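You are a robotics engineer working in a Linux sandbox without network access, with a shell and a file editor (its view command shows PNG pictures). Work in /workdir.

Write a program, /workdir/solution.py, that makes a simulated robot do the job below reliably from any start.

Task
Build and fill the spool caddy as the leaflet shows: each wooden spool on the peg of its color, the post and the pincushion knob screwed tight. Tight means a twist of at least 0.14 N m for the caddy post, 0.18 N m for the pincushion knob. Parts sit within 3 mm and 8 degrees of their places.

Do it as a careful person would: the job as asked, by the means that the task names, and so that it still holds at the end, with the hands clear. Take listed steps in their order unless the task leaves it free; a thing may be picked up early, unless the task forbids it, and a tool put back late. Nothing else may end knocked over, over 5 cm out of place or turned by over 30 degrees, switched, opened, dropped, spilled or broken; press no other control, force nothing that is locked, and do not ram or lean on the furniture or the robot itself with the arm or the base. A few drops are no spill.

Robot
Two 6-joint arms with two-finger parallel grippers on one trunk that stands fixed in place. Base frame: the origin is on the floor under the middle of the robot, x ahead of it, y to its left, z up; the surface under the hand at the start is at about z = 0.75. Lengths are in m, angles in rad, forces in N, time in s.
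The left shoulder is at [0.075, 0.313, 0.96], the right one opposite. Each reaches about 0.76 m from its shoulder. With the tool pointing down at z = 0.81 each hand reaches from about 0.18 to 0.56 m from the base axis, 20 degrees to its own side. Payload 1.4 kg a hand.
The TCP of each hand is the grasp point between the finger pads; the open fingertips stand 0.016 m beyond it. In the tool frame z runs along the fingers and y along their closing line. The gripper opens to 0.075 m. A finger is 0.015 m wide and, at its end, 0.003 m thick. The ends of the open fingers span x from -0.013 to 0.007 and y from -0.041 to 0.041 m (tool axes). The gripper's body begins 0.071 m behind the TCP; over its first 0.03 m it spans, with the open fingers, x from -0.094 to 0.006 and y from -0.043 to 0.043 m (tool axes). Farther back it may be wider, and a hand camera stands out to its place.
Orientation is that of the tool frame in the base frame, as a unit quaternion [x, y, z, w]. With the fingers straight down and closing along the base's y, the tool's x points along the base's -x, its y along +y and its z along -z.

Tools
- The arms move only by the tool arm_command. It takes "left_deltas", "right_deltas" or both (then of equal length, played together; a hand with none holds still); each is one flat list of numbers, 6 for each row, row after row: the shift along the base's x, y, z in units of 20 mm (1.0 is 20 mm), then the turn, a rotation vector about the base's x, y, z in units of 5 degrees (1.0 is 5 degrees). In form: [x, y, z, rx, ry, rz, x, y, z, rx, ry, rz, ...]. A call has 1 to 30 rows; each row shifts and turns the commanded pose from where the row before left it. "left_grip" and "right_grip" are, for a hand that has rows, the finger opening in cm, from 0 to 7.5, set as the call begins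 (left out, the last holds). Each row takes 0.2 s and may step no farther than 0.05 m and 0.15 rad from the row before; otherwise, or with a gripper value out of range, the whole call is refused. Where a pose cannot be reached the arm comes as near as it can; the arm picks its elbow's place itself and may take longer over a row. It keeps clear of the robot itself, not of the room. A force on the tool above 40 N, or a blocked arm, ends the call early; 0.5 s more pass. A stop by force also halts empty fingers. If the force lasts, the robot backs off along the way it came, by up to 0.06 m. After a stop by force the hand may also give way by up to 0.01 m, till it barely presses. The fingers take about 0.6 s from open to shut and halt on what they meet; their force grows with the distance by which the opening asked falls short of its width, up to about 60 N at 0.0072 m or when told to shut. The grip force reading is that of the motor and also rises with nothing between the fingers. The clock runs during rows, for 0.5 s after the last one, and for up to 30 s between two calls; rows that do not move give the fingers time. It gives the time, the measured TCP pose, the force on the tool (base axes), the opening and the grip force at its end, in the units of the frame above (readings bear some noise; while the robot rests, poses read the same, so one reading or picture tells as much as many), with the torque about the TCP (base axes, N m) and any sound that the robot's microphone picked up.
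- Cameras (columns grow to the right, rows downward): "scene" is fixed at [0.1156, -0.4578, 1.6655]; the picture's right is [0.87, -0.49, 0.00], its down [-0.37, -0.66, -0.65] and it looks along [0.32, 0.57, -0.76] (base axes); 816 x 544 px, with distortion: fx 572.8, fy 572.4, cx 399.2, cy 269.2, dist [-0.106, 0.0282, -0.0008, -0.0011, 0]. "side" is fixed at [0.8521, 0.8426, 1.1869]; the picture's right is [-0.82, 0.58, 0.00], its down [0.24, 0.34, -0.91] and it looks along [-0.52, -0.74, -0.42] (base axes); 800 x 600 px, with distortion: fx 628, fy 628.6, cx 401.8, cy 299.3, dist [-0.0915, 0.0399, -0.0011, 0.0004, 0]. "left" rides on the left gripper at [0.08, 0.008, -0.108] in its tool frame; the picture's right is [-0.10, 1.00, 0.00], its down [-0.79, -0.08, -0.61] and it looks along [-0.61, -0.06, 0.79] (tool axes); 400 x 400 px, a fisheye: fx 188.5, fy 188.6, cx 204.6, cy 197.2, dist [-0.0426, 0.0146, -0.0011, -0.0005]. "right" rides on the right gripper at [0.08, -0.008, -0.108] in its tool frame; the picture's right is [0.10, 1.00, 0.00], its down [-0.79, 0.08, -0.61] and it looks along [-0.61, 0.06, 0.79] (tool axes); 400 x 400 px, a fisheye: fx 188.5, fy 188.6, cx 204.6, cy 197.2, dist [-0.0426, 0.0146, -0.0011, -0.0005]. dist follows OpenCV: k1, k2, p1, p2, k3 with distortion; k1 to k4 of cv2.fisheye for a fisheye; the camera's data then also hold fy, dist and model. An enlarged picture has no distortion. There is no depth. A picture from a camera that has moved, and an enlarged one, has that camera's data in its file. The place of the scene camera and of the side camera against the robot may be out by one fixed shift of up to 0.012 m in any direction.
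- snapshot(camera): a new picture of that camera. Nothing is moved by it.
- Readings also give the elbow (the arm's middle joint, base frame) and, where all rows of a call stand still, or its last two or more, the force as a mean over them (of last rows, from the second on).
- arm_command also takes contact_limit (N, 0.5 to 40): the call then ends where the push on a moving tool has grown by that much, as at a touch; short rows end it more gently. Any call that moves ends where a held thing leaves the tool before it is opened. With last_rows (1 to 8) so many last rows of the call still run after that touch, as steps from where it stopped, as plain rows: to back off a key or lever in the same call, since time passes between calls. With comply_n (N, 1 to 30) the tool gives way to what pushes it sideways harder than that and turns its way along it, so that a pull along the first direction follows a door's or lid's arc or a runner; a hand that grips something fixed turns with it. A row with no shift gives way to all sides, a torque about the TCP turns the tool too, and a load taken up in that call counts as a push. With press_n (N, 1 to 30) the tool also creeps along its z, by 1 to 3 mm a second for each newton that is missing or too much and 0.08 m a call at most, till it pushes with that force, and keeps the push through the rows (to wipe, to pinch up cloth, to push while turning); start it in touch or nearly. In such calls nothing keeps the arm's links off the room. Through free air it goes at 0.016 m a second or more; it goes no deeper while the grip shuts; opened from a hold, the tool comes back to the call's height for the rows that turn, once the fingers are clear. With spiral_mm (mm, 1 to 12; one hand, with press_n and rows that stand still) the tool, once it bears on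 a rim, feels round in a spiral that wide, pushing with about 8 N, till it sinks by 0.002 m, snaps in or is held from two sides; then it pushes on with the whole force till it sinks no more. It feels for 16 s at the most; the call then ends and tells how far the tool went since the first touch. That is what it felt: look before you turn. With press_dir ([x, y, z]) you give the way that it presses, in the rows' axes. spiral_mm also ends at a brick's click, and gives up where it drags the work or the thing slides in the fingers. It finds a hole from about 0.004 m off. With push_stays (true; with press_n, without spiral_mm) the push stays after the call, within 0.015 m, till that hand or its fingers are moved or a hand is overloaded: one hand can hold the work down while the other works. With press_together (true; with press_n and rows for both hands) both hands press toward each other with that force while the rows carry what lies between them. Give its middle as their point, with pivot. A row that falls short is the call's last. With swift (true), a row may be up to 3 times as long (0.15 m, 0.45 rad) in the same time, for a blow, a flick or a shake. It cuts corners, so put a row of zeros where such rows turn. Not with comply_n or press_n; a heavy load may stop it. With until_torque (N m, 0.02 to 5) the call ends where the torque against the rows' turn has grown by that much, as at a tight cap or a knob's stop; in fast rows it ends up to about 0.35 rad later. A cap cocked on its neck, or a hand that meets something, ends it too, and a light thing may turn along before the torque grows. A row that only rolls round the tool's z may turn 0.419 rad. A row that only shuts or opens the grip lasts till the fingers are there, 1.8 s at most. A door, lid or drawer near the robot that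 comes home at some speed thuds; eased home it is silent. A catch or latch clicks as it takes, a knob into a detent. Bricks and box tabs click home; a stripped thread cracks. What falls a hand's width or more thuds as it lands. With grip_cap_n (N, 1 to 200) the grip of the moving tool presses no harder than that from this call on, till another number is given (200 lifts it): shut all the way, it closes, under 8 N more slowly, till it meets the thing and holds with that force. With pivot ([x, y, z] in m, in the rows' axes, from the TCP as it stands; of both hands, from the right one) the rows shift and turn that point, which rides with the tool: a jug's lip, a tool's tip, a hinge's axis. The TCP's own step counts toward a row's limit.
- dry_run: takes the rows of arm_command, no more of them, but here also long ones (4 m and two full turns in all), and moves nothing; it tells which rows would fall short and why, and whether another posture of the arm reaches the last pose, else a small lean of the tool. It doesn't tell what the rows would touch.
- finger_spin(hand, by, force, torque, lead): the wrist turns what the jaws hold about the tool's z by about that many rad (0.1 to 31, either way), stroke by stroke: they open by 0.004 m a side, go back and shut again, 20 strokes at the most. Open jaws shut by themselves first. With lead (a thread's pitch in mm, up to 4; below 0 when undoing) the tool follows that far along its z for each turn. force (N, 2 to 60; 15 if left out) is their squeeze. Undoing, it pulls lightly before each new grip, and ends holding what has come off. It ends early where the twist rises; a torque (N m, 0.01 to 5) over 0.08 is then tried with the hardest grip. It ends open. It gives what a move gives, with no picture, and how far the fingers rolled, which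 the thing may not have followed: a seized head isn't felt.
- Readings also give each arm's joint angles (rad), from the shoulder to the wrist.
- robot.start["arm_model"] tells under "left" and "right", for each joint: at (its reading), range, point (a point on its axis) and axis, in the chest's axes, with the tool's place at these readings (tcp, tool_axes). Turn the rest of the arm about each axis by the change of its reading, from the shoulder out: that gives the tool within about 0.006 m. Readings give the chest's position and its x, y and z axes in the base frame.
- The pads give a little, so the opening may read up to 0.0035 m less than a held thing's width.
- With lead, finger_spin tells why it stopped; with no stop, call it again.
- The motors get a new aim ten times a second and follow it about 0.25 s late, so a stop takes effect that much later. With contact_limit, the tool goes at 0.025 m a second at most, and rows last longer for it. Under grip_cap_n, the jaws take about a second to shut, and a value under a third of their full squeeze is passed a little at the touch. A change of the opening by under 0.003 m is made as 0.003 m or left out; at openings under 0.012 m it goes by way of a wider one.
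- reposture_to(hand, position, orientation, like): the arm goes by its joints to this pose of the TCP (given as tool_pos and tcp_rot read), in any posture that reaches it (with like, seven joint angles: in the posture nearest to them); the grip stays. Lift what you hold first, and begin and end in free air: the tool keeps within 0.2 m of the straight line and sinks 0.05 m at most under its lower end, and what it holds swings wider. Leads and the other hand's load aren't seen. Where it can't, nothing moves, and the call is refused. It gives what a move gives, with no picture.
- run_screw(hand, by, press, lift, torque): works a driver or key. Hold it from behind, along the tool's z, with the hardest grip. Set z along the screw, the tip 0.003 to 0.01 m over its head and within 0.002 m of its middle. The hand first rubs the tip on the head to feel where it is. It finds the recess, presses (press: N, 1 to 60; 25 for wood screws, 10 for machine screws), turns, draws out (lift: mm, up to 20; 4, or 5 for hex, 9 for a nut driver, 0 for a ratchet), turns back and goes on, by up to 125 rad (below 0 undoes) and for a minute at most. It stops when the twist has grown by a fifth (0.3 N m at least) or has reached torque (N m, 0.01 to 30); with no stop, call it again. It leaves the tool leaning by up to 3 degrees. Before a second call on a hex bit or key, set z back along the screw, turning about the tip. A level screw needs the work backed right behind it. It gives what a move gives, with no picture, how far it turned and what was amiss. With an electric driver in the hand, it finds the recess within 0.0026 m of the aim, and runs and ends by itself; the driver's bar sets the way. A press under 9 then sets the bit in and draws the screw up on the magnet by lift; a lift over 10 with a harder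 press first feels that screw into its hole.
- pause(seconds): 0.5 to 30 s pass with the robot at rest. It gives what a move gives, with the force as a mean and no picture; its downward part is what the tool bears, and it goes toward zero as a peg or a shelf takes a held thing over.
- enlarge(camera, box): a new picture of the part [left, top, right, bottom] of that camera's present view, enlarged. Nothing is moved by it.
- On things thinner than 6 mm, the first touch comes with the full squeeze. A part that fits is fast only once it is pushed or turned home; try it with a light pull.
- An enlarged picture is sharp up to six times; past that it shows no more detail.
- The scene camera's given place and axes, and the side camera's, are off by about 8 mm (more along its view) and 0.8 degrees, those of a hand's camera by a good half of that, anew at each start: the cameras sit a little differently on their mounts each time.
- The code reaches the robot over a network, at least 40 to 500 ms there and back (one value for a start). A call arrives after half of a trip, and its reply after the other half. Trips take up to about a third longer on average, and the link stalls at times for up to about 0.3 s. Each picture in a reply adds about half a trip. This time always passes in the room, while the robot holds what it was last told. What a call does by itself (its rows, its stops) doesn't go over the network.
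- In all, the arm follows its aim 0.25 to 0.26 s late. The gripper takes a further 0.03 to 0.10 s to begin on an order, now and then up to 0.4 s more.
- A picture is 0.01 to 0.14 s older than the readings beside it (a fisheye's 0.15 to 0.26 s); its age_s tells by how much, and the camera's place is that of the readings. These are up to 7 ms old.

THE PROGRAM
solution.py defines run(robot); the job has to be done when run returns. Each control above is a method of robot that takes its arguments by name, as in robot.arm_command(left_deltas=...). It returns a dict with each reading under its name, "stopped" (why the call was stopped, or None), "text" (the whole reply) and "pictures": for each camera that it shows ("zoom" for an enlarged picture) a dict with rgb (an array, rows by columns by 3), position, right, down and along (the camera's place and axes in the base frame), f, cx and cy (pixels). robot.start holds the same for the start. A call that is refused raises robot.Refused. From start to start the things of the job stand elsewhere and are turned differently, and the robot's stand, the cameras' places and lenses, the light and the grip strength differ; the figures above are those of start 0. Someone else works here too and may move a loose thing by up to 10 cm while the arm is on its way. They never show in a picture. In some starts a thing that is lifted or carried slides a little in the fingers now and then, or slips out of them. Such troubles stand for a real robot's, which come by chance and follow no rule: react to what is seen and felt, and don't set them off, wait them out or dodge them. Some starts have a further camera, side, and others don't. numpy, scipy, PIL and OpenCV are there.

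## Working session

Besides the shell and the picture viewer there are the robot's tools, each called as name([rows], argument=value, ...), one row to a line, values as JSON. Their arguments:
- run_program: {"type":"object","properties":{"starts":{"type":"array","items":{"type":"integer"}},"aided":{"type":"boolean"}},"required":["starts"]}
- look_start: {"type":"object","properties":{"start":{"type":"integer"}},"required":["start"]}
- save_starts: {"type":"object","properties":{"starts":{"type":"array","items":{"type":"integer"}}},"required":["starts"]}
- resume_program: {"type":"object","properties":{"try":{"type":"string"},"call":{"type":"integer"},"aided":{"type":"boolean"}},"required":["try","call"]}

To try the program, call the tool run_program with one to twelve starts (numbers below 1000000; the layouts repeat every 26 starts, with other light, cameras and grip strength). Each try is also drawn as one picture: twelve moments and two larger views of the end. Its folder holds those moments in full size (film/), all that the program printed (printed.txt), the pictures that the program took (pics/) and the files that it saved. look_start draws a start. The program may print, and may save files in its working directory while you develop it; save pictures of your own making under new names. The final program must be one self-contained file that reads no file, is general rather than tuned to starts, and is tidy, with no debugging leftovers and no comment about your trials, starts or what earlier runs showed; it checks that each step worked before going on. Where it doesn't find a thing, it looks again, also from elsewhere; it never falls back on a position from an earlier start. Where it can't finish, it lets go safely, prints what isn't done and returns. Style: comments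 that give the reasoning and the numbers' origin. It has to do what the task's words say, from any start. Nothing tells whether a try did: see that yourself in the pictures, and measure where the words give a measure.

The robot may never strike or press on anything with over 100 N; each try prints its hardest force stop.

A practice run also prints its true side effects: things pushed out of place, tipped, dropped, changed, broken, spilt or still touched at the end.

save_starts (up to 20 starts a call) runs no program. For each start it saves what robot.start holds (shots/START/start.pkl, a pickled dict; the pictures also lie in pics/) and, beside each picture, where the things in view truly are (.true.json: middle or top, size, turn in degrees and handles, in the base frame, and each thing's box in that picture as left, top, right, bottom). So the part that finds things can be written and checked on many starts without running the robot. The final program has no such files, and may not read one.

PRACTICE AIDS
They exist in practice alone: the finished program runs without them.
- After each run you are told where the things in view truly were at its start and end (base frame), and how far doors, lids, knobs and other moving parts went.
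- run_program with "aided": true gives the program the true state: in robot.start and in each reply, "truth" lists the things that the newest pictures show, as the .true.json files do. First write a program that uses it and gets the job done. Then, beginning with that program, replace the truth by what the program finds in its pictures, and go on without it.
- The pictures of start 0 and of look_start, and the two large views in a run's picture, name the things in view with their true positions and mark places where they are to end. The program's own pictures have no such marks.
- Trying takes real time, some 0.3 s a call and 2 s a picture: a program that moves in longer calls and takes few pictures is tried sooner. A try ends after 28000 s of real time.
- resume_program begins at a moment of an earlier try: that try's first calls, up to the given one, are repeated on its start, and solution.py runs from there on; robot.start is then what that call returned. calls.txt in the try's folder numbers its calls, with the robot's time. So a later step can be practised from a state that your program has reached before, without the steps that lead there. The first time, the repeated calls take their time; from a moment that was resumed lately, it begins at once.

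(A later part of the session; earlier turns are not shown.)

```bash
cd /workdir; ls; cat /tmp/o1 /tmp/o2 | tail -20; ls runs/024*/events.pkl; wc -l src/*.py
```

```text
bak
build.py
cal.pkl
cal2.pkl
cal3.pkl
cal4.pkl
colours.pkl
colours.py
dev
dump.py
edit.py
ev.py
exp
fake.py
fingcal.py
l1.txt
l2.txt
lab.py
lab2.py
lay.py
leaf.py
leaf2.py
lib.py
mont.py
partcal.py
partcal2.py
partobs.pkl
pics
pics.py
replay.py
rp.py
runs
shapecal.py
shapefit.py
shots
show.py
solution.py
src
start0
state_cal4.pkl
stiff.py
sy
t1.py
t10.py
t11.py
t12.py
t13.py
t14.py
t15.py
t16.py
t17.py
t18.py
t19.py
t2.py
t20.py
t21.py
t22.py
t23.py
t24.py
t25.py
t3.py
t4.py
t5.py
t6.py
t7.py
t8.py
t9.py
v
views.py
0 537 811
1 126 366
13 441 688
runs/024_start0/events.pkl
runs/024_start1/events.pkl
runs/024_start13/events.pkl
   123 src/10_geometry.py
   205 src/20_shapes.py
   196 src/30_vision.py
   182 src/35_finding.py
   233 src/40_arm.py
    42 src/45_calibration.py
   112 src/50_rig.py
   157 src/55_world.py
   325 src/60_planning.py
   258 src/65_lookout.py
   334 src/70_job.py
  2167 total
```

```bash
cd /workdir; cat src/40_arm.py src/50_rig.py
```

```text
# ---------------------------------------------------------------------------------------------
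# The arms. Lengths are those of robot.start["arm_model"]. Joints are counted alike for both
# arms: yaw, three pitches, wrist yaw and roll, all zero with the upper arm upright and the
# forearm and fingers pointing ahead.
# ---------------------------------------------------------------------------------------------

SHOULDER_OUT, UPPER_ARM, FOREARM, WRIST_LINK = 0.02, 0.264, (0.245, 0.06), 0.0741
WRIST_TO_TOOL = shift(x=0.1662, z=-0.044) @ turn(1, np.pi / 2)
# The arm's ranges less a margin. The elbow stays 18 degrees short of straight: near full
# stretch the robot's own solver hunts, and the hand wanders by centimetres.
JOINT_LOW = np.array([-1.9, -1.45, -1.02, -1.47, -1.35, -1.98])
JOINT_HIGH = np.array([1.9, 1.98, 1.35, 1.47, 1.35, 1.98])
# Friction and play make a joint stop short, by an amount that repeats only if it always arrives
# slowly and from the same side. So exact moves begin at this offset from their goal: about 13 mm
# above it, with the sideways shifts of shoulder and wrist cancelling.
LEAD_IN = np.array([0.012, -0.028, -0.012, 0.032, -0.03, 0.024])
# Friction holds a joint while its command is near EASY ahead of it. Eased along, it goes in jerks of JERK.
EASY, JERK = np.array([0, 2, -5, -1.5, 0, 0]) * 1e-3, np.array([3, 5, 6, 13, 7, 10]) * 1e-3

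# The motors act as springs (N m/rad); with these figures the force read is the force asked, to 2 N.
STIFFNESS = np.array([80.0, 80.0, 80.0, 10.0, 10.0, 10.0])
# How far the links give for each N m and half the play of each gear (rad), as calibration usually finds them.
USUAL_SAG, USUAL_PLAY = np.array([0, 0.75, 1.4, 5.5, 7.0, 0]) * 1e-3, np.array([3.0, 1.3, 0.4, 0.7, 1.9, 1.0]) * 1e-3
PAD = shift(z=0.010)        # the middle of what the pads bear on, in the tool frame
WIDEST = 0.075


def hand_balls(opening):
    """The hand as balls (x, y, z, radius) in the tool frame, in clusters of eight.

    Fingers follow their outline; body and camera are as the task gives them.
    """
    z, across, outer = grid([16, 12, 7, 2, -4, -12, -21, -32, -44, -57, -69], np.linspace(0, 1, 4), [0, 1])
    flare = np.interp(z, [-57, -20.9, 12.15, 16], [-93, -34.7, -8.9, 3])
    thickness = np.interp(z, [-57, -40.9, -12.4, 14.1, 16], [24, 19.4, 7.8, 3, 2])
    fingers = both_fingers(np.c_[6 + across * (flare - 6), outer * thickness, z] * MM, opening)
    fingers = np.c_[np.vstack(fingers), np.tile(np.clip(0.06 * (2 - z), 0, 4), 2) * MM]
    z, around = grid([-95, -135], np.arange(8) * np.pi / 4)
    body = np.c_[-44 + 28 * np.cos(around), 28 * np.sin(around), z, 24 + 0 * z]
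    camera_and_wrist = [(80, 0, -110, 17), (60, 0, -112, 12), (42, 0, -112, 12), (24, 0, -112, 12),
                        (-44, 0, -166, 45), (-44, 0, -190, 45), (-44, 0, -215, 45), (-44, 0, -240, 45)]
    return np.r_[fingers, np.r_[body, camera_and_wrist] * MM]


def links(q, mount):
    """Frames of the six joints, then the tool's pose."""
    q = np.moveaxis(q, -1, 0)
    steps = (turn(2, q[0]), shift(x=SHOULDER_OUT) @ turn(1, q[1]), shift(z=UPPER_ARM) @ turn(1, q[2]),
             shift(x=FOREARM[0], z=FOREARM[1]) @ turn(1, q[3]), shift(x=WRIST_LINK) @ turn(2, q[4]),
             turn(0, q[5]), WRIST_TO_TOOL)
    frames = [pose(position=mount)]
    for step in steps:
        frames.append(frames[-1] @ step)
    return frames[1:]


def joints_for(T, mount):
    """Joints that put the tool at T with the elbow up; a straight elbow where T is out of reach."""
    wrist = T @ inverse(WRIST_TO_TOOL)
    x, y, z = np.moveaxis(wrist[..., :3, 3] - mount, -1, 0)
    yaw = np.arctan2(y, x)
    wrist = turn(2, -yaw) @ wrist
    side, pitch = np.arcsin(np.clip(wrist[..., 1, 0], -1, 1)), np.arctan2(-wrist[..., 2, 0], wrist[..., 0, 0])
    wrist = turn(2, -side) @ turn(1, -pitch) @ wrist
    x, z = np.hypot(x, y) - SHOULDER_OUT - WRIST_LINK * np.cos(pitch), z + WRIST_LINK * np.sin(pitch)
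    span, forearm = np.hypot(x, z), np.hypot(*FOREARM)
    shoulder = np.arctan2(x, z) - np.arccos(np.clip((span ** 2 + UPPER_ARM ** 2 - forearm ** 2) / (2 * span * UPPER_ARM), -1, 1))
    both = np.arctan2(FOREARM[1], FOREARM[0]) - np.arctan2(z - UPPER_ARM * np.cos(shoulder), x - UPPER_ARM * np.sin(shoulder))
    return np.stack([yaw, shoulder, both - shoulder, wrap(pitch - both), side,
                     np.arctan2(wrist[..., 2, 1], wrist[..., 1, 1])], -1)


def gravity_load(q):
    """Torque of the arm's weight on each joint (N m), from rough masses; only its trend matters."""
    frames = links(q, np.zeros(3))
    places = [frame[..., :3, 3] for frame in frames]
    lumps = [(1.47, (places[1] + places[2]) / 2), (0.98, (places[2] + places[3]) / 2), (0.47, (places[3] + places[4]) / 2),
             (0.4, places[4]), (0.7, carry(frames[6], np.array([[-0.03, 0, -0.09]]))[..., 0, :])]
    load = np.zeros(np.shape(q))
    for joint, axis in ((1, 1), (2, 1), (3, 1), (4, 2), (5, 0)):
        moment = sum(mass * np.cross(place - places[joint], -9.81 * UP) for mass, place in lumps[joint - 1:])
        load[..., joint] = (moment * frames[joint][..., :3, axis]).sum(-1)
    return load


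def camera_pose(picture):
    axes = np.array([picture['right'], picture['down'], picture['along']], float).T
    return pose(Rotation.from_matrix(axes).as_matrix(), picture['position'])


class Arm:
    """One arm: what its motors read, how its links truly stand, and what it was last told.

    A joint truly stands at reading + offset + sag * load - play * way, where way is the sign of
    its last motion, and the whole arm stands a little askew. Friction leaves the reading short of
    the command by lag. The figures below are typical ones; calibration and use refine them.
    """

    def __init__(self, name, start):
        self.name, self.side = name, 1 if name == 'left' else -1
        self.mount = np.array([0.06, 0.3 * self.side, 0.96])
        self.offset, self.sag, self.play, self.askew = np.zeros(6), USUAL_SAG, USUAL_PLAY, np.eye(4)
        self.lag = np.array([6, 18, 16, 13.5, 13, 11]) * 1e-3
        self.way = np.ones(6)
        self.note(start)
        self.told, self.goal = self.read(self.q), self.q
        self.camera_read = inverse(self.told) @ camera_pose(start['pictures'][name])
        self.camera = self.camera_read      # its true place on the hand, once that is measured
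        self.grip = self.opening
        # At home the hand is drawn back and high, out of the other's way, and its camera overlooks the table.
        home = pose(position=self.mount) @ turn(2, 0.45 * self.side) @ shift(0.24, 0, 0.08)
        self.home = joints_for(home @ tool_facing(-0.9 * self.side, 28 * DEG), self.mount)

    def note(self, reply):
        rotation = Rotation.from_quat(reply[self.name + '_tcp_rot']).as_matrix()
        self.q = joints_for(pose(rotation, reply[self.name + '_tool_pos']), self.mount)
        self.opening, self.force, self.moment = (np.array(reply[self.name + key]) for key in ('_opening', '_force', '_moment'))

    def read(self, q):
        return links(q, self.mount)[-1]

    def bent(self, q):
        return q + self.offset + self.sag * gravity_load(q)

    def true(self, q):
        return self.askew @ self.read(self.bent(q))

    @property
    def now(self):
        """The reading with the play taken out: what goals are given in."""
        return self.q - self.play * self.way

    @property
    def tool(self):
        return self.true(self.now)

    @property
    def holding(self):
        """Whether something keeps the fingers from where they were told to go."""
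        return self.opening > self.grip + 0.0025

    def solve(self, T):
        q = joints_for(inverse(self.askew) @ T, self.mount) - self.offset
        return q - self.sag * gravity_load(q)

    def margin(self, q):
        """How far (rad) the tightest joint is inside its range."""
        return np.minimum(q - JOINT_LOW, JOINT_HIGH - q).min(-1)

    def motion(self, q, point):
        """How a point that rides with the tool shifts and turns for each joint (6 joints x 6)."""
        rider = inverse(self.true(q)) @ pose(position=point)
        return between(self.true(q) @ rider, self.true(q + 1e-4 * np.eye(6)) @ rider) / 1e-4

    def slant(self, point):
        """The way that a riding point takes when the shoulder alone lifts it, for each metre of height."""
        way = self.motion(self.now, point)[1, :3]
        return way / way[2]

    def share(self, point, step, exact):
        """Changes of the joints that come nearest to this step of a riding point, each part as exact as given."""
        effect = self.motion(self.now, point).T / exact[:, None]
        return np.linalg.solve(effect.T @ effect + np.eye(6) / 0.04 ** 2, effect.T @ (step / exact))

    def pressing(self, goals, point, force):
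        """These goals, overdrawn so that the springs press straight down at point with this force."""
        return np.array([q - force * self.motion(q, point)[:, 2] / STIFFNESS for q in goals])

    def hulls(self):
        """Convex pieces that hold the arm as it stands, fingers first."""
        frames = self.askew @ np.array(links(self.bent(self.now), self.mount))
        root = np.array([(7, 27, -59), (7, 20, -71), (7, 0, -71), (-96, 0, -71), (-96, 0, -57), (-96, 20, -57)]) * MM
        pieces = [carry(frames[6], finger) for finger in both_fingers(np.r_[FINGER, root], self.opening)]
        around = np.arange(16) * np.pi / 4
        body = np.c_[-0.044 + 0.052 * np.cos(around), 0.052 * np.sin(around), np.repeat([-0.071, -0.19], 8)]
        camera = np.r_[ball(self.camera[:3, 3], 0.025), ball(-0.11 * UP, 0.015)]
        joints = [ball(frame[:3, 3], 0.065) for frame in frames[[0, 2, 3, 4]]]
        return pieces + [np.r_[a, b] for a, b in zip(joints, joints[1:])] + [carry(frames[6], body), carry(frames[6], camera)]

    def line(self, T, speed=0.08, start=None):
        """Goals, one a row (0.2 s), that take the tool straight to T."""
        begin = self.true(self.goal) if start is None else start
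        step = between(begin, T)
        count = int(max(length(step[:3]) / speed, length(step[3:]) / (5 * speed)) / 0.2) + 1
        return self.solve(nudged(begin, np.arange(1, count + 1)[:, None] / count * step))

    def sweep(self, q, start=None):
        """Goals that take the joints evenly to q, at the pace that a row allows."""
        begin = self.goal if start is None else start
        tools = self.read(np.linspace(begin, q, 21))
        steps = between(tools[:-1], tools[1:])
        count = int(20 * max(length(steps[:, :3]).max() / 0.036, length(steps[:, 3:]).max() / 0.115)) + 1
        return np.linspace(begin, q, count + 1)[1:]

    def led(self, goals):
        """Joint commands for these goals: each joint is led by its lag and play."""
        path = np.vstack([self.goal, goals])
        commands = []
        for i, q in enumerate(goals):
            # A joint is turned round only for a motion that is worth it.
            ahead = path[i + 1:i + 6] - path[i]
            back = ((q - path[i]) * self.way < 0) & ((ahead * self.way).min(0) < -0.001)
            self.way = np.where(back, -self.way, self.way)
            commands.append(q + EASY + self.way * (self.play + self.lag))
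        self.goal = goals[-1]
        return commands

    def rows(self, commands):
        """The rows of arm_command that lead through these joint commands, from the last one on."""
        told = [self.told]
        for T in self.read(np.array(commands)):
            step = between(told[-1], T)
            count = int(max(length(step[:3]) / 0.049, length(step[3:]) / 0.147)) + 1
            told += list(nudged(told[-1], np.arange(1, count + 1)[:, None] / count * step))
        self.told = told[-1]
        return between(np.array(told[:-1]), np.array(told[1:])) / np.repeat([0.02, 5 * DEG], 3)

    def learn_lag(self, short):
        """Takes in by how much the joints stopped short of their goals."""
        self.lag = np.clip(self.lag + 0.5 * np.clip(short, -0.008, 0.008), 0.002, 0.03)

    def trim(self, miss, rates):
        """The change of one or two joints that takes most off a miss; rates tell what each joint does to it."""
        best = miss @ miss, np.zeros(6)
        for joints in combinations_with_replacement((0, 2, 3, 4, 5), 2):
            free = np.isin(np.arange(6), joints)
            change = -np.linalg.pinv(rates.T * free) @ miss
            change = free * np.sign(change) * np.maximum(np.abs(change), 0.7 * JERK)
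            # Jerks and play scatter the outcome, and a tilt of 0.015 rad is as bad as a miss of 0.3 mm.
            left = np.r_[miss + change @ rates, free * (0.3 * JERK + self.play) * length(rates), change * 0.3 * MM / 0.015]
            best = min(best, (left @ left, change), key=lambda option: option[0])
        return best[1]


# ---------------------------------------------------------------------------------------------
# The robot as a whole: moving and taking pictures.
# ---------------------------------------------------------------------------------------------

def raw_pixels(lens, slopes):
    """Where rays with these slopes (x/z, y/z) fall in a camera's own, distorted picture."""
    r = np.maximum(length(slopes), 1e-9)[:, None]
    k = lens.get('dist', np.zeros(2))
    angle = np.arctan(r) if lens.get('model') == 'fisheye' else np.minimum(r, 1.2)
    return slopes / r * angle * (1 + k[0] * angle ** 2 + k[1] * angle ** 4) * lens['f'] + [lens['cx'], lens['cy']]


class Rig:
    def __init__(self, robot):
        self.robot = robot
        self.arms = [Arm(name, robot.start) for name in ('left', 'right')]
        self.lenses = robot.start['pictures']
        self.fixed = {name: camera_pose(lens) for name, lens in self.lenses.items() if name in ('scene', 'side')}
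        self.cameras = [name for name in ('scene', 'left', 'right', 'side') if name in self.lenses]

    def call(self, tool, **arguments):
        try:
            reply = getattr(self.robot, tool)(**arguments)
        except self.robot.Refused as refusal:
            raise Trouble(f'{tool} was refused: {refusal}') from refusal
        for arm in self.arms:
            arm.note(reply)
        return reply

    def send(self, arm, commands, grip=None):
        rows = arm.rows(commands)
        if grip is not None:
            arm.grip = float(np.clip(grip, 0, WIDEST))
        for part in np.array_split(rows, (len(rows) + 29) // 30):
            order = {arm.name + '_deltas': part.ravel().tolist()}
            if grip is not None:
                order[arm.name + '_grip'], grip = 100 * arm.grip, None
            reply = self.call('arm_command', **order)
            if reply['stopped'] or 'out of reach' in reply['text']:
                self.regain(arm)
                raise Trouble(f"the {arm.name} arm was stopped: {reply['stopped'] or 'it cannot go on that way'}")

    def move(self, arm, goals=None, grip=None, settle=2):
        """Runs the arm through these goals and rests for settle rows; grip is the opening (m) from the start on."""
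        commands = arm.led(np.array([arm.goal] if goals is None else goals))
        self.send(arm, commands + commands[-1:] * settle, grip)

    def jog(self, arm, change, rows=1):
        """Moves only the joints that are to change. All are left at ease, so that friction holds them."""
        before, way = arm.now, np.where(change, np.sign(change), arm.way)
        ease = arm.q + EASY + change + (way - arm.way) * arm.play
        pushes = np.linspace(ease - change, ease, rows + 1)[1:] + np.sign(change) * arm.lag
        self.send(arm, [*pushes, pushes[-1], pushes[-1], ease])
        arm.way = np.where((arm.now - before) * way > 0.0015, way, arm.way)
        arm.goal = arm.now
        return arm.now - before

    def regain(self, arm):
        """Rows count from the last command, which is unknown after a stop; so give a known one."""
        arm.goal, arm.told = arm.now, shift(z=0.005) @ arm.read(arm.q)
        self.call('reposture_to', hand=arm.name, position=arm.told[:3, 3].tolist(),
                  orientation=Rotation.from_matrix(arm.told[:3, :3]).as_quat().tolist())

    def arrive(self, arm, q, before=(), grip=None):
        """Goes through the goals in before and comes to rest at q, by the lead-in."""
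        via = q + LEAD_IN
        self.move(arm, [*before, *arm.sweep(via, before[-1] if len(before) else None), via, *np.linspace(via, q, 4)[1:]], grip)
        arm.learn_lag((q - arm.now) * arm.way)

    def cameras_from(self, arm):
        """All cameras, this arm's first."""
        return sorted(self.cameras, key=lambda name: name != arm.name)

    def camera(self, name):
        return self.fixed[name] if name in self.fixed else next(arm.tool @ arm.camera for arm in self.arms if arm.name == name)

    def enlarge(self, name, T, points):
        """An enlarged picture that holds these points, from the camera now at T."""
        local = carry(inverse(T), points)
        slopes = np.clip(local[:, :2] / np.maximum(local[:, 2:], 0.02), -1.3, 1.3)
        (x0, y0), (x1, y1) = slopes.min(0), slopes.max(0)
        corners = raw_pixels(self.lenses[name], np.array([(x0, y0), (x0, y1), (x1, y0), (x1, y1)]))
        size = np.array(self.lenses[name]['rgb'].shape[1::-1])
        low = np.clip([corners[:2, 0].max(), corners[::2, 1].max()], 0, size)
        high = np.clip([corners[2:, 0].min(), corners[1::2, 1].min()], 0, size)
        half = np.maximum(high - low, size / 5.5) / 2       # past six times a picture only gets blurred
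        middle = np.clip((low + high) / 2, half, size - half)
        box = [int(round(edge)) for edge in np.r_[middle - half, middle + half]]
        return self.robot.enlarge(camera=name, box=box)['pictures']['zoom']

    def look(self, name, points):
        """An enlarged view of these points."""
        picture = self.enlarge(name, self.camera(name), points)
        for arm in self.arms:
            if arm.name == name:
                # The picture's pose is a finer and later reading of the joints than the last reply.
                arm.q = joints_for(camera_pose(picture) @ inverse(arm.camera_read), arm.mount)
        return self.masked(name, picture, points.mean(0))

    def masked(self, name, picture, point):
        """A view from the camera as it now stands, with the arms masked where they are in front of point."""
        view = View(picture, self.camera(name))
        for arm in self.arms:
            for piece in arm.hulls()[:2] if arm.name == name else arm.hulls():
                depths = (piece - view.eye) @ view.T[:3, 2]
                if arm.name == name:
                    view.cover(piece, 3)
                elif depths.min() > 0.02 and length(piece - view.eye).min() < length(point - view.eye):
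                    view.cover(piece, int(2 * MM * view.scale(point)) + 1)
        return view
```

```bash
cd /workdir; cat src/70_job.py
```

```text
# ---------------------------------------------------------------------------------------------
# The job.
# ---------------------------------------------------------------------------------------------

SQUEEZE = 0.009     # asking for this much less than a part's width gives the full grip
GAP = 0.007         # a part is lined up this far above the tip of its peg
THREAD = 0.0032     # post and knob rest this high until they are screwed down, which takes three turns
# How closely a correction has to meet the wanted shift (m) and turn (rad): tilt matters less than place.
EXACT = np.array([1e-4, 1e-4, 1e-4, 0.01, 0.01, 0.01])


def misplacement(part, T, target):
    """The step from the part's pose T to target. Only the tier's yaw counts, and that by quarter turns."""
    yaw = wrap(yaw_of(target) - yaw_of(T), np.pi / 2) if part.kind is TIER_KIND else 0.0
    return np.r_[target[:3, 3] - T[:3, 3], np.cross(T[:3, 2], UP)[:2], yaw]


class Job:
    def __init__(self, robot):
        self.rig, self.world = Rig(robot), World()
        self.planner = Planner(self.world, self.rig.arms)
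        self.lookout = Lookout(self.rig, self.world, self.planner)
        self.surveyed = False
        self.carried = None     # the step whose part is in a hand
        self.upset = False      # whether something went wrong and has not been cleared up

    # Small moves.

    def hover(self, grasp):
        self.lookout.park(*(arm for arm in self.rig.arms if arm is not grasp.arm))
        self.lookout.go(grasp.arm, grasp.arm.solve(shift(z=HOVER) @ grasp.tool), grip=grasp.opening)

    def descend(self, arm, tool):
        q = arm.solve(tool)
        self.rig.arrive(arm, q, arm.line(arm.true(q + LEAD_IN), 0.06))

    def rise(self, arm, by=HOVER, speed=0.06):
        self.rig.move(arm, arm.line(shift(z=by) @ arm.true(arm.goal), speed))

    def let_go(self, grasp):
        self.carried = None
        self.rig.move(grasp.arm, grip=grasp.width + LET_GO)
        self.rise(grasp.arm)

    # Taking a part and putting it somewhere.

    def take(self, step):
        """Picks the step's part up. False if a close look shows that the step has to be planned anew."""
        part, arm, before = step.part, step.grasp.arm, step.part.T
        self.hover(step.grasp)
        self.lookout.review(self.world.loose(part.middle, 0.22), self.rig.cameras_from(arm))
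        step.grasp = grasp = self.planner.adjusted(part, step.grasp, before)
        if not grasp:
            return False
        self.descend(arm, grasp.tool)
        if (arm.tool - grasp.tool)[2, 3] > 0.005:
            raise Trouble(f'the hand does not get down to the {part.kind.name}')
        self.rig.move(arm, grip=grasp.width - SQUEEZE)
        if not arm.holding:
            self.lookout.mirages.append((part.kind, part.middle))
            part.T = None
            raise Trouble(f'the fingers missed the {part.kind.name}')
        # Along the pads the part sits off by as much as the hand did; across them it was centred.
        grasp.held = pose(position=(inverse(arm.tool) @ grasp.tool)[:3, 3] * [1, 0, 1]) @ grasp.held
        self.carried = step
        self.rise(arm)
        grasp.held = self.lookout.in_hand(arm, part, grasp.held)
        return True

    def bring(self, step):
        """Carries the part to just above its goal. It may slide on the way, and the plan then follows."""
        part, grasp, arm = step.part, step.grasp, step.grasp.arm
        yaws = HEADINGS if tilt_of(step.goal) < 15 * DEG else np.array([0, -10, 10]) * DEG
        for _ in range(3):
            plan = self.planner.carrying(part, [grasp], step.goal, step.seat, yaws)
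            if not plan:
                break
            above = shift(z=step.seat.peg + 0.014 if step.seat else 0.03) @ plan.goal
            self.lookout.go(arm, arm.solve(above @ inverse(grasp.held)), (part, grasp.held))
            planned, grasp.held = grasp.held, self.lookout.in_hand(arm, part, grasp.held)
            if length((planned - grasp.held)[:3, 3]) < 0.005 and length((planned - grasp.held)[:3, 2]) < 6 * DEG:
                step.goal = plan.goal
                return
        raise Trouble(f'the {part.kind.name} sits badly in the hand')

    def set_down(self, step):
        """Sets the part on the ground, aiming a millimetre low so that it does not drop."""
        self.descend(step.grasp.arm, shift(z=-MM) @ step.goal @ inverse(step.grasp.held))
        step.part.T = step.goal
        self.let_go(step.grasp)

    def line_up(self, step):
        """Brings the part roughly over its peg. Gives where the peg's tip is by this arm's own reckoning."""
        part, seat, grasp, arm = step.part, step.seat, step.grasp, step.grasp.arm
        exact = EXACT * [1, 1, 1, 1, 1, 1 if part.kind is TIER_KIND else 100]
        for tries in range(5):
            T, held = self.lookout.gauge(arm, part, seat, grasp.held) if arm.holding else (None, None)
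            if T is None:
                raise Trouble(f'the {part.kind.name} is not to be seen in the hand')
            grasp.held, move = held, misplacement(part, T, shift(z=seat.peg) @ seat.pose)
            tip = grasp.foot + move[:3]
            move[:3] += GAP * arm.slant(grasp.foot)
            if length(move[:2]) < (2.5 + tries / 2) * MM and abs(move[2]) < 3.5 * MM and length(move[3:]) < (1.5 + tries / 3) * DEG:
                return tip
            if length(move[:3]) > 0.03 or length(move[3:]) > 12 * DEG:
                break
            self.rig.arrive(arm, arm.now + arm.share(grasp.foot, move, exact))
        raise Trouble(f'the {part.kind.name} cannot be lined up with its peg')

    def enter(self, grasp, tip):
        """Threads the part onto the peg's tip, and tells whether it went on.

        Whole moves scatter by 2 mm, but a bore finds its peg only from 1 mm off. So single joints are
        jogged till the readings show the aim right; then the shoulder alone sinks, which keeps the aim.
        """
        arm = grasp.arm
        effect, slant = arm.motion(arm.now, grasp.foot)[:, :3], arm.slant(grasp.foot)
        lift = np.eye(6)[1] / effect[1, 2]
        for tries in range(14):
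            off = grasp.foot - tip
            miss = (off - off[2] * slant)[:2]
            change = arm.trim(miss, (effect - effect[:, 2:] * slant)[:, :2])
            if length(miss) < (0.3 + 0.03 * tries) * MM or not change.any():
                break
            height = off[2] + change @ effect[:, 2]
            got = self.rig.jog(arm, change + lift * (GAP - height) * (height < GAP / 2))
            arm.learn_lag((change - got) * np.sign(change))
        # Blocked, the arm's give still lets the readings sink by up to 2 mm.
        for _ in range(2):
            self.rig.jog(arm, lift * ((tip - grasp.foot)[2] - 0.008), 3)
            if (tip - grasp.foot)[2] > 0.0035:
                return True
        return False

    def put_on(self, step):
        part, seat, grasp, arm = step.part, step.seat, step.grasp, step.grasp.arm
        # The cameras are least sure along the hand camera's view, so later tries aim a little nearer and farther.
        for aside in 0.0, 0.0, MM, -MM:
            tip = self.line_up(step)
            if self.enter(grasp, tip + aside * unit((self.rig.camera(arm.name)[:3, 3] - tip) * [1, 1, 0])):
                break
            self.rig.arrive(arm, arm.solve(pose(position=tip + GAP * arm.slant(grasp.foot) - grasp.foot) @ arm.tool))
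        else:
            raise Trouble(f'the {part.kind.name} does not go onto its peg')
        rest = THREAD if part.press else 0.0
        end = tip + (rest - seat.peg) * UP
        for push in MM, 4 * MM:
            if (grasp.foot - end)[2] > 2.5 * MM:
                self.rig.move(arm, arm.line(pose(position=end - push * UP - grasp.foot) @ arm.tool, 0.03))
        if (grasp.foot - end)[2] > 0.005:
            raise Trouble(f'the {part.kind.name} sticks on its peg')
        part.seat, part.T = seat, seat.pose
        self.let_go(grasp)
        self.inspect(arm, part, rest)

    def inspect(self, arm, part, height):
        """Makes sure that a part which was let go sits on its seat, at this height."""
        T, _ = self.lookout.gauge(arm, part, part.seat)
        if T is None:
            self.lookout.park(arm)
            sits = self.lookout.confirm(part, self.rig.cameras)
        else:
            off = misplacement(part, T, shift(z=height) @ part.seat.pose)
            sits = length(off[:2]) < 2.5 * MM and abs(off[2]) < 2.5 * MM and length(off[3:]) < 6 * DEG
            part.T = part.seat.pose @ turn(2, -off[5])
        if not sits:
            part.seat, part.T = None, T
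            raise Trouble(f'the {part.kind.name} does not sit right')

    # Turning, clockwise only: that is what tightens, so turning the caddy undoes nothing.

    def reach_for(self, part):
        """Puts the open fingers round a seated part. Gives the grasp and how far a stroke from it can go."""
        for _ in range(3):
            (grasp, sweep), before = self.planner.turning(part), part.middle
            self.hover(grasp)
            self.lookout.locate_caddy(self.rig.cameras_from(grasp.arm))
            if length(part.middle - before) < 0.008:
                grasp.tool = pose(position=part.middle - before) @ grasp.tool
                self.descend(grasp.arm, grasp.tool)
                return grasp, sweep
        raise Trouble('the caddy does not stay in one place')

    def stroke(self, grasp, angle, press=0.0):
        """Grips, turns, lets go and comes back. Gives how far the caddy turned along."""
        arm, base = grasp.arm, self.world.base
        # Each grip pulls the caddy back under the hand. Following it every time would let it wander.
        off = (base.T - grasp.tool @ PAD)[:3, 3] * [1, 1, 0]
        if length(off) > 0.02:
            raise Trouble('the caddy has shifted')
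        if length(off) > 0.005:
            grasp.tool = pose(position=off - 0.002 * unit(off)) @ grasp.tool
            self.rig.move(arm, arm.line(grasp.tool))
        centre = (grasp.tool @ PAD)[:3, 3]
        arc = arm.solve(about(centre, turn(2, np.linspace(0, -angle, int(angle / 0.11) + 2))) @ grasp.tool)
        self.rig.move(arm, grip=grasp.width - SQUEEZE, settle=1)
        if not arm.holding:
            raise Trouble('the fingers missed what they were to turn')
        self.rig.move(arm, np.r_[arm.pressing(np.r_[arc[:1], arc, arc[-1:]], centre, press), arc[-1:]], settle=0)
        self.rig.move(arm, grip=grasp.opening, settle=1)
        self.rig.move(arm, arc[::-1], settle=1)
        yaw = yaw_of(base.T)
        self.lookout.locate_caddy(self.rig.cameras_from(arm), angle)
        return wrap(yaw - yaw_of(base.T))

    def screw(self, part):
        """Turns the part until the whole caddy turns with it, though it is pressed onto the table."""
        grasp, sweep = self.reach_for(part)
        for turned in np.arange(0, 6 * 360 * DEG, sweep):
            if self.stroke(grasp, sweep, part.press) > 25 * DEG:
                break
            # Long past three turns it is the fingers that slip, at about 0.3 N m or more. If the caddy
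            # follows them once it is not pressed, that shows that the thread is home.
            if turned > 4 * 360 * DEG and self.stroke(grasp, sweep) > 25 * DEG:
                self.stroke(grasp, sweep, part.press)
                break
        else:
            raise Trouble(f'the {part.kind.name} does not get tight')
        self.rise(grasp.arm)
        T, _ = self.lookout.gauge(grasp.arm, part, part.seat)
        if T is not None and (T - part.seat.pose)[2, 3] > THREAD / 2:
            raise Trouble(f'the {part.kind.name} binds before it is down')
        part.tight = True

    def turn_caddy(self, angle):
        grasp, sweep = self.reach_for(self.world.knob if self.world.knob.tight else self.world.post)
        while angle > 8 * DEG:
            # The hand's give and the slip of the pads lose about 4 degrees a stroke.
            turned = self.stroke(grasp, min(angle + 4 * DEG, sweep))
            if turned < 3 * DEG:
                raise Trouble('the caddy does not turn')
            angle -= turned
        self.rise(grasp.arm)

    # The whole.

    def install(self, part):
        """Takes a part to its seat in as many steps as that needs."""
        for steps in range(8):
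            if part.seat:
                return part.done or self.screw(part)
            if part.T is None:
                self.lookout.hunt(part)
            # With each step taken, a more awkward move is accepted rather than yet another step.
            step = self.planner.next_step(part, 4 + steps) or self.planner.slack and self.planner.clearing(part)
            if not step:
                raise Trouble(f'no hand can get at the {part.kind.name}')
            if step.spin:
                self.turn_caddy(step.spin)
            elif self.take(step):
                self.bring(step)
                self.put_on(step) if step.seat else self.set_down(step)
        raise Trouble(f'the {part.kind.name} does not get any nearer to its seat')

    def unload(self):
        """Sets down what a hand still holds after a mishap: on a free spot, or else where it was taken."""
        step, grasp, arm = self.carried, self.carried.grasp, self.carried.grasp.arm
        self.rig.move(arm)
        if not arm.holding:
            step.part.T, self.carried = None, None
            return
        self.rise(arm, 0.035)
        with suppress(Trouble):
            self.lookout.locate_caddy(self.rig.cameras)
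            grasp.held = self.lookout.in_hand(arm, step.part, grasp.held)
        self.carried = self.planner.aside(step.part, [grasp], self.world.base.middle) or Step(step.part, grasp, grasp.tool @ grasp.held, 0.0)
        self.lookout.go(arm, arm.solve(shift(z=0.03) @ self.carried.goal @ inverse(grasp.held)), (step.part, grasp.held))
        self.set_down(self.carried)

    def recover(self):
        """Gets the hands empty and clear, and takes stock."""
        if self.carried:
            self.unload()
        for arm in self.rig.arms:
            if arm.tool[2, 3] < TABLE + 0.2:
                if arm.holding:
                    self.rig.move(arm, grip=arm.opening + 0.004 + LET_GO)
                self.rise(arm)
        self.lookout.park(*self.rig.arms)
        if self.surveyed:
            self.lookout.locate_caddy(self.rig.cameras, np.pi / 2)
            self.lookout.review(self.world.loose(self.world.base.middle, np.inf), self.rig.cameras)
        self.upset = False

    def persist(self, task, *arguments, attempts=5):
        """Tries a task till it works, clearing up in between and planning a little differently each time."""
        for attempt in range(attempts):
            self.planner.whim, self.planner.slack = 0.4 * attempt, 0.002 * attempt
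            try:
                if self.upset:
                    self.recover()
                task(*arguments)
                return True
            except Trouble as trouble:
                print(f'Setback: {trouble}.')
                self.upset = True
        return False

    def turn_back(self, yaw):
        """Turns the caddy on till it faces as it did."""
        angle = (yaw_of(self.world.base.T) - yaw) % (2 * np.pi)
        if abs(wrap(angle)) > 20 * DEG:
            self.turn_caddy(angle)

    def run(self):
        world = self.world
        self.surveyed = self.persist(self.lookout.survey, attempts=3)
        if self.surveyed:
            yaw = yaw_of(world.base.T)
            # A second round makes up for what went wrong in the first, or was upset later.
            for _ in range(2):
                for part in world.parts:
                    if not part.done and world.ready_for(part):
                        self.persist(self.install, part)
                if world.knob.tight:
                    self.persist(self.turn_back, yaw)
                self.persist(self.check, attempts=2)
                if all(part.done for part in world.parts):
                    break
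        undone = [part.kind.name for part in world.parts if not part.done]
        print('Not done: ' + ', '.join(undone) + '.' if undone else 'The caddy is built and filled.')

    def check(self):
        """With the hands clear, makes sure that all that only sits on its peg is still there."""
        self.recover()
        for part in self.world.parts:
            if part.seat and not part.press and part is not self.world.tier and not self.lookout.confirm(part, self.rig.cameras):
                part.seat, part.T = None, None


def run(robot):
    Job(robot).run()
```

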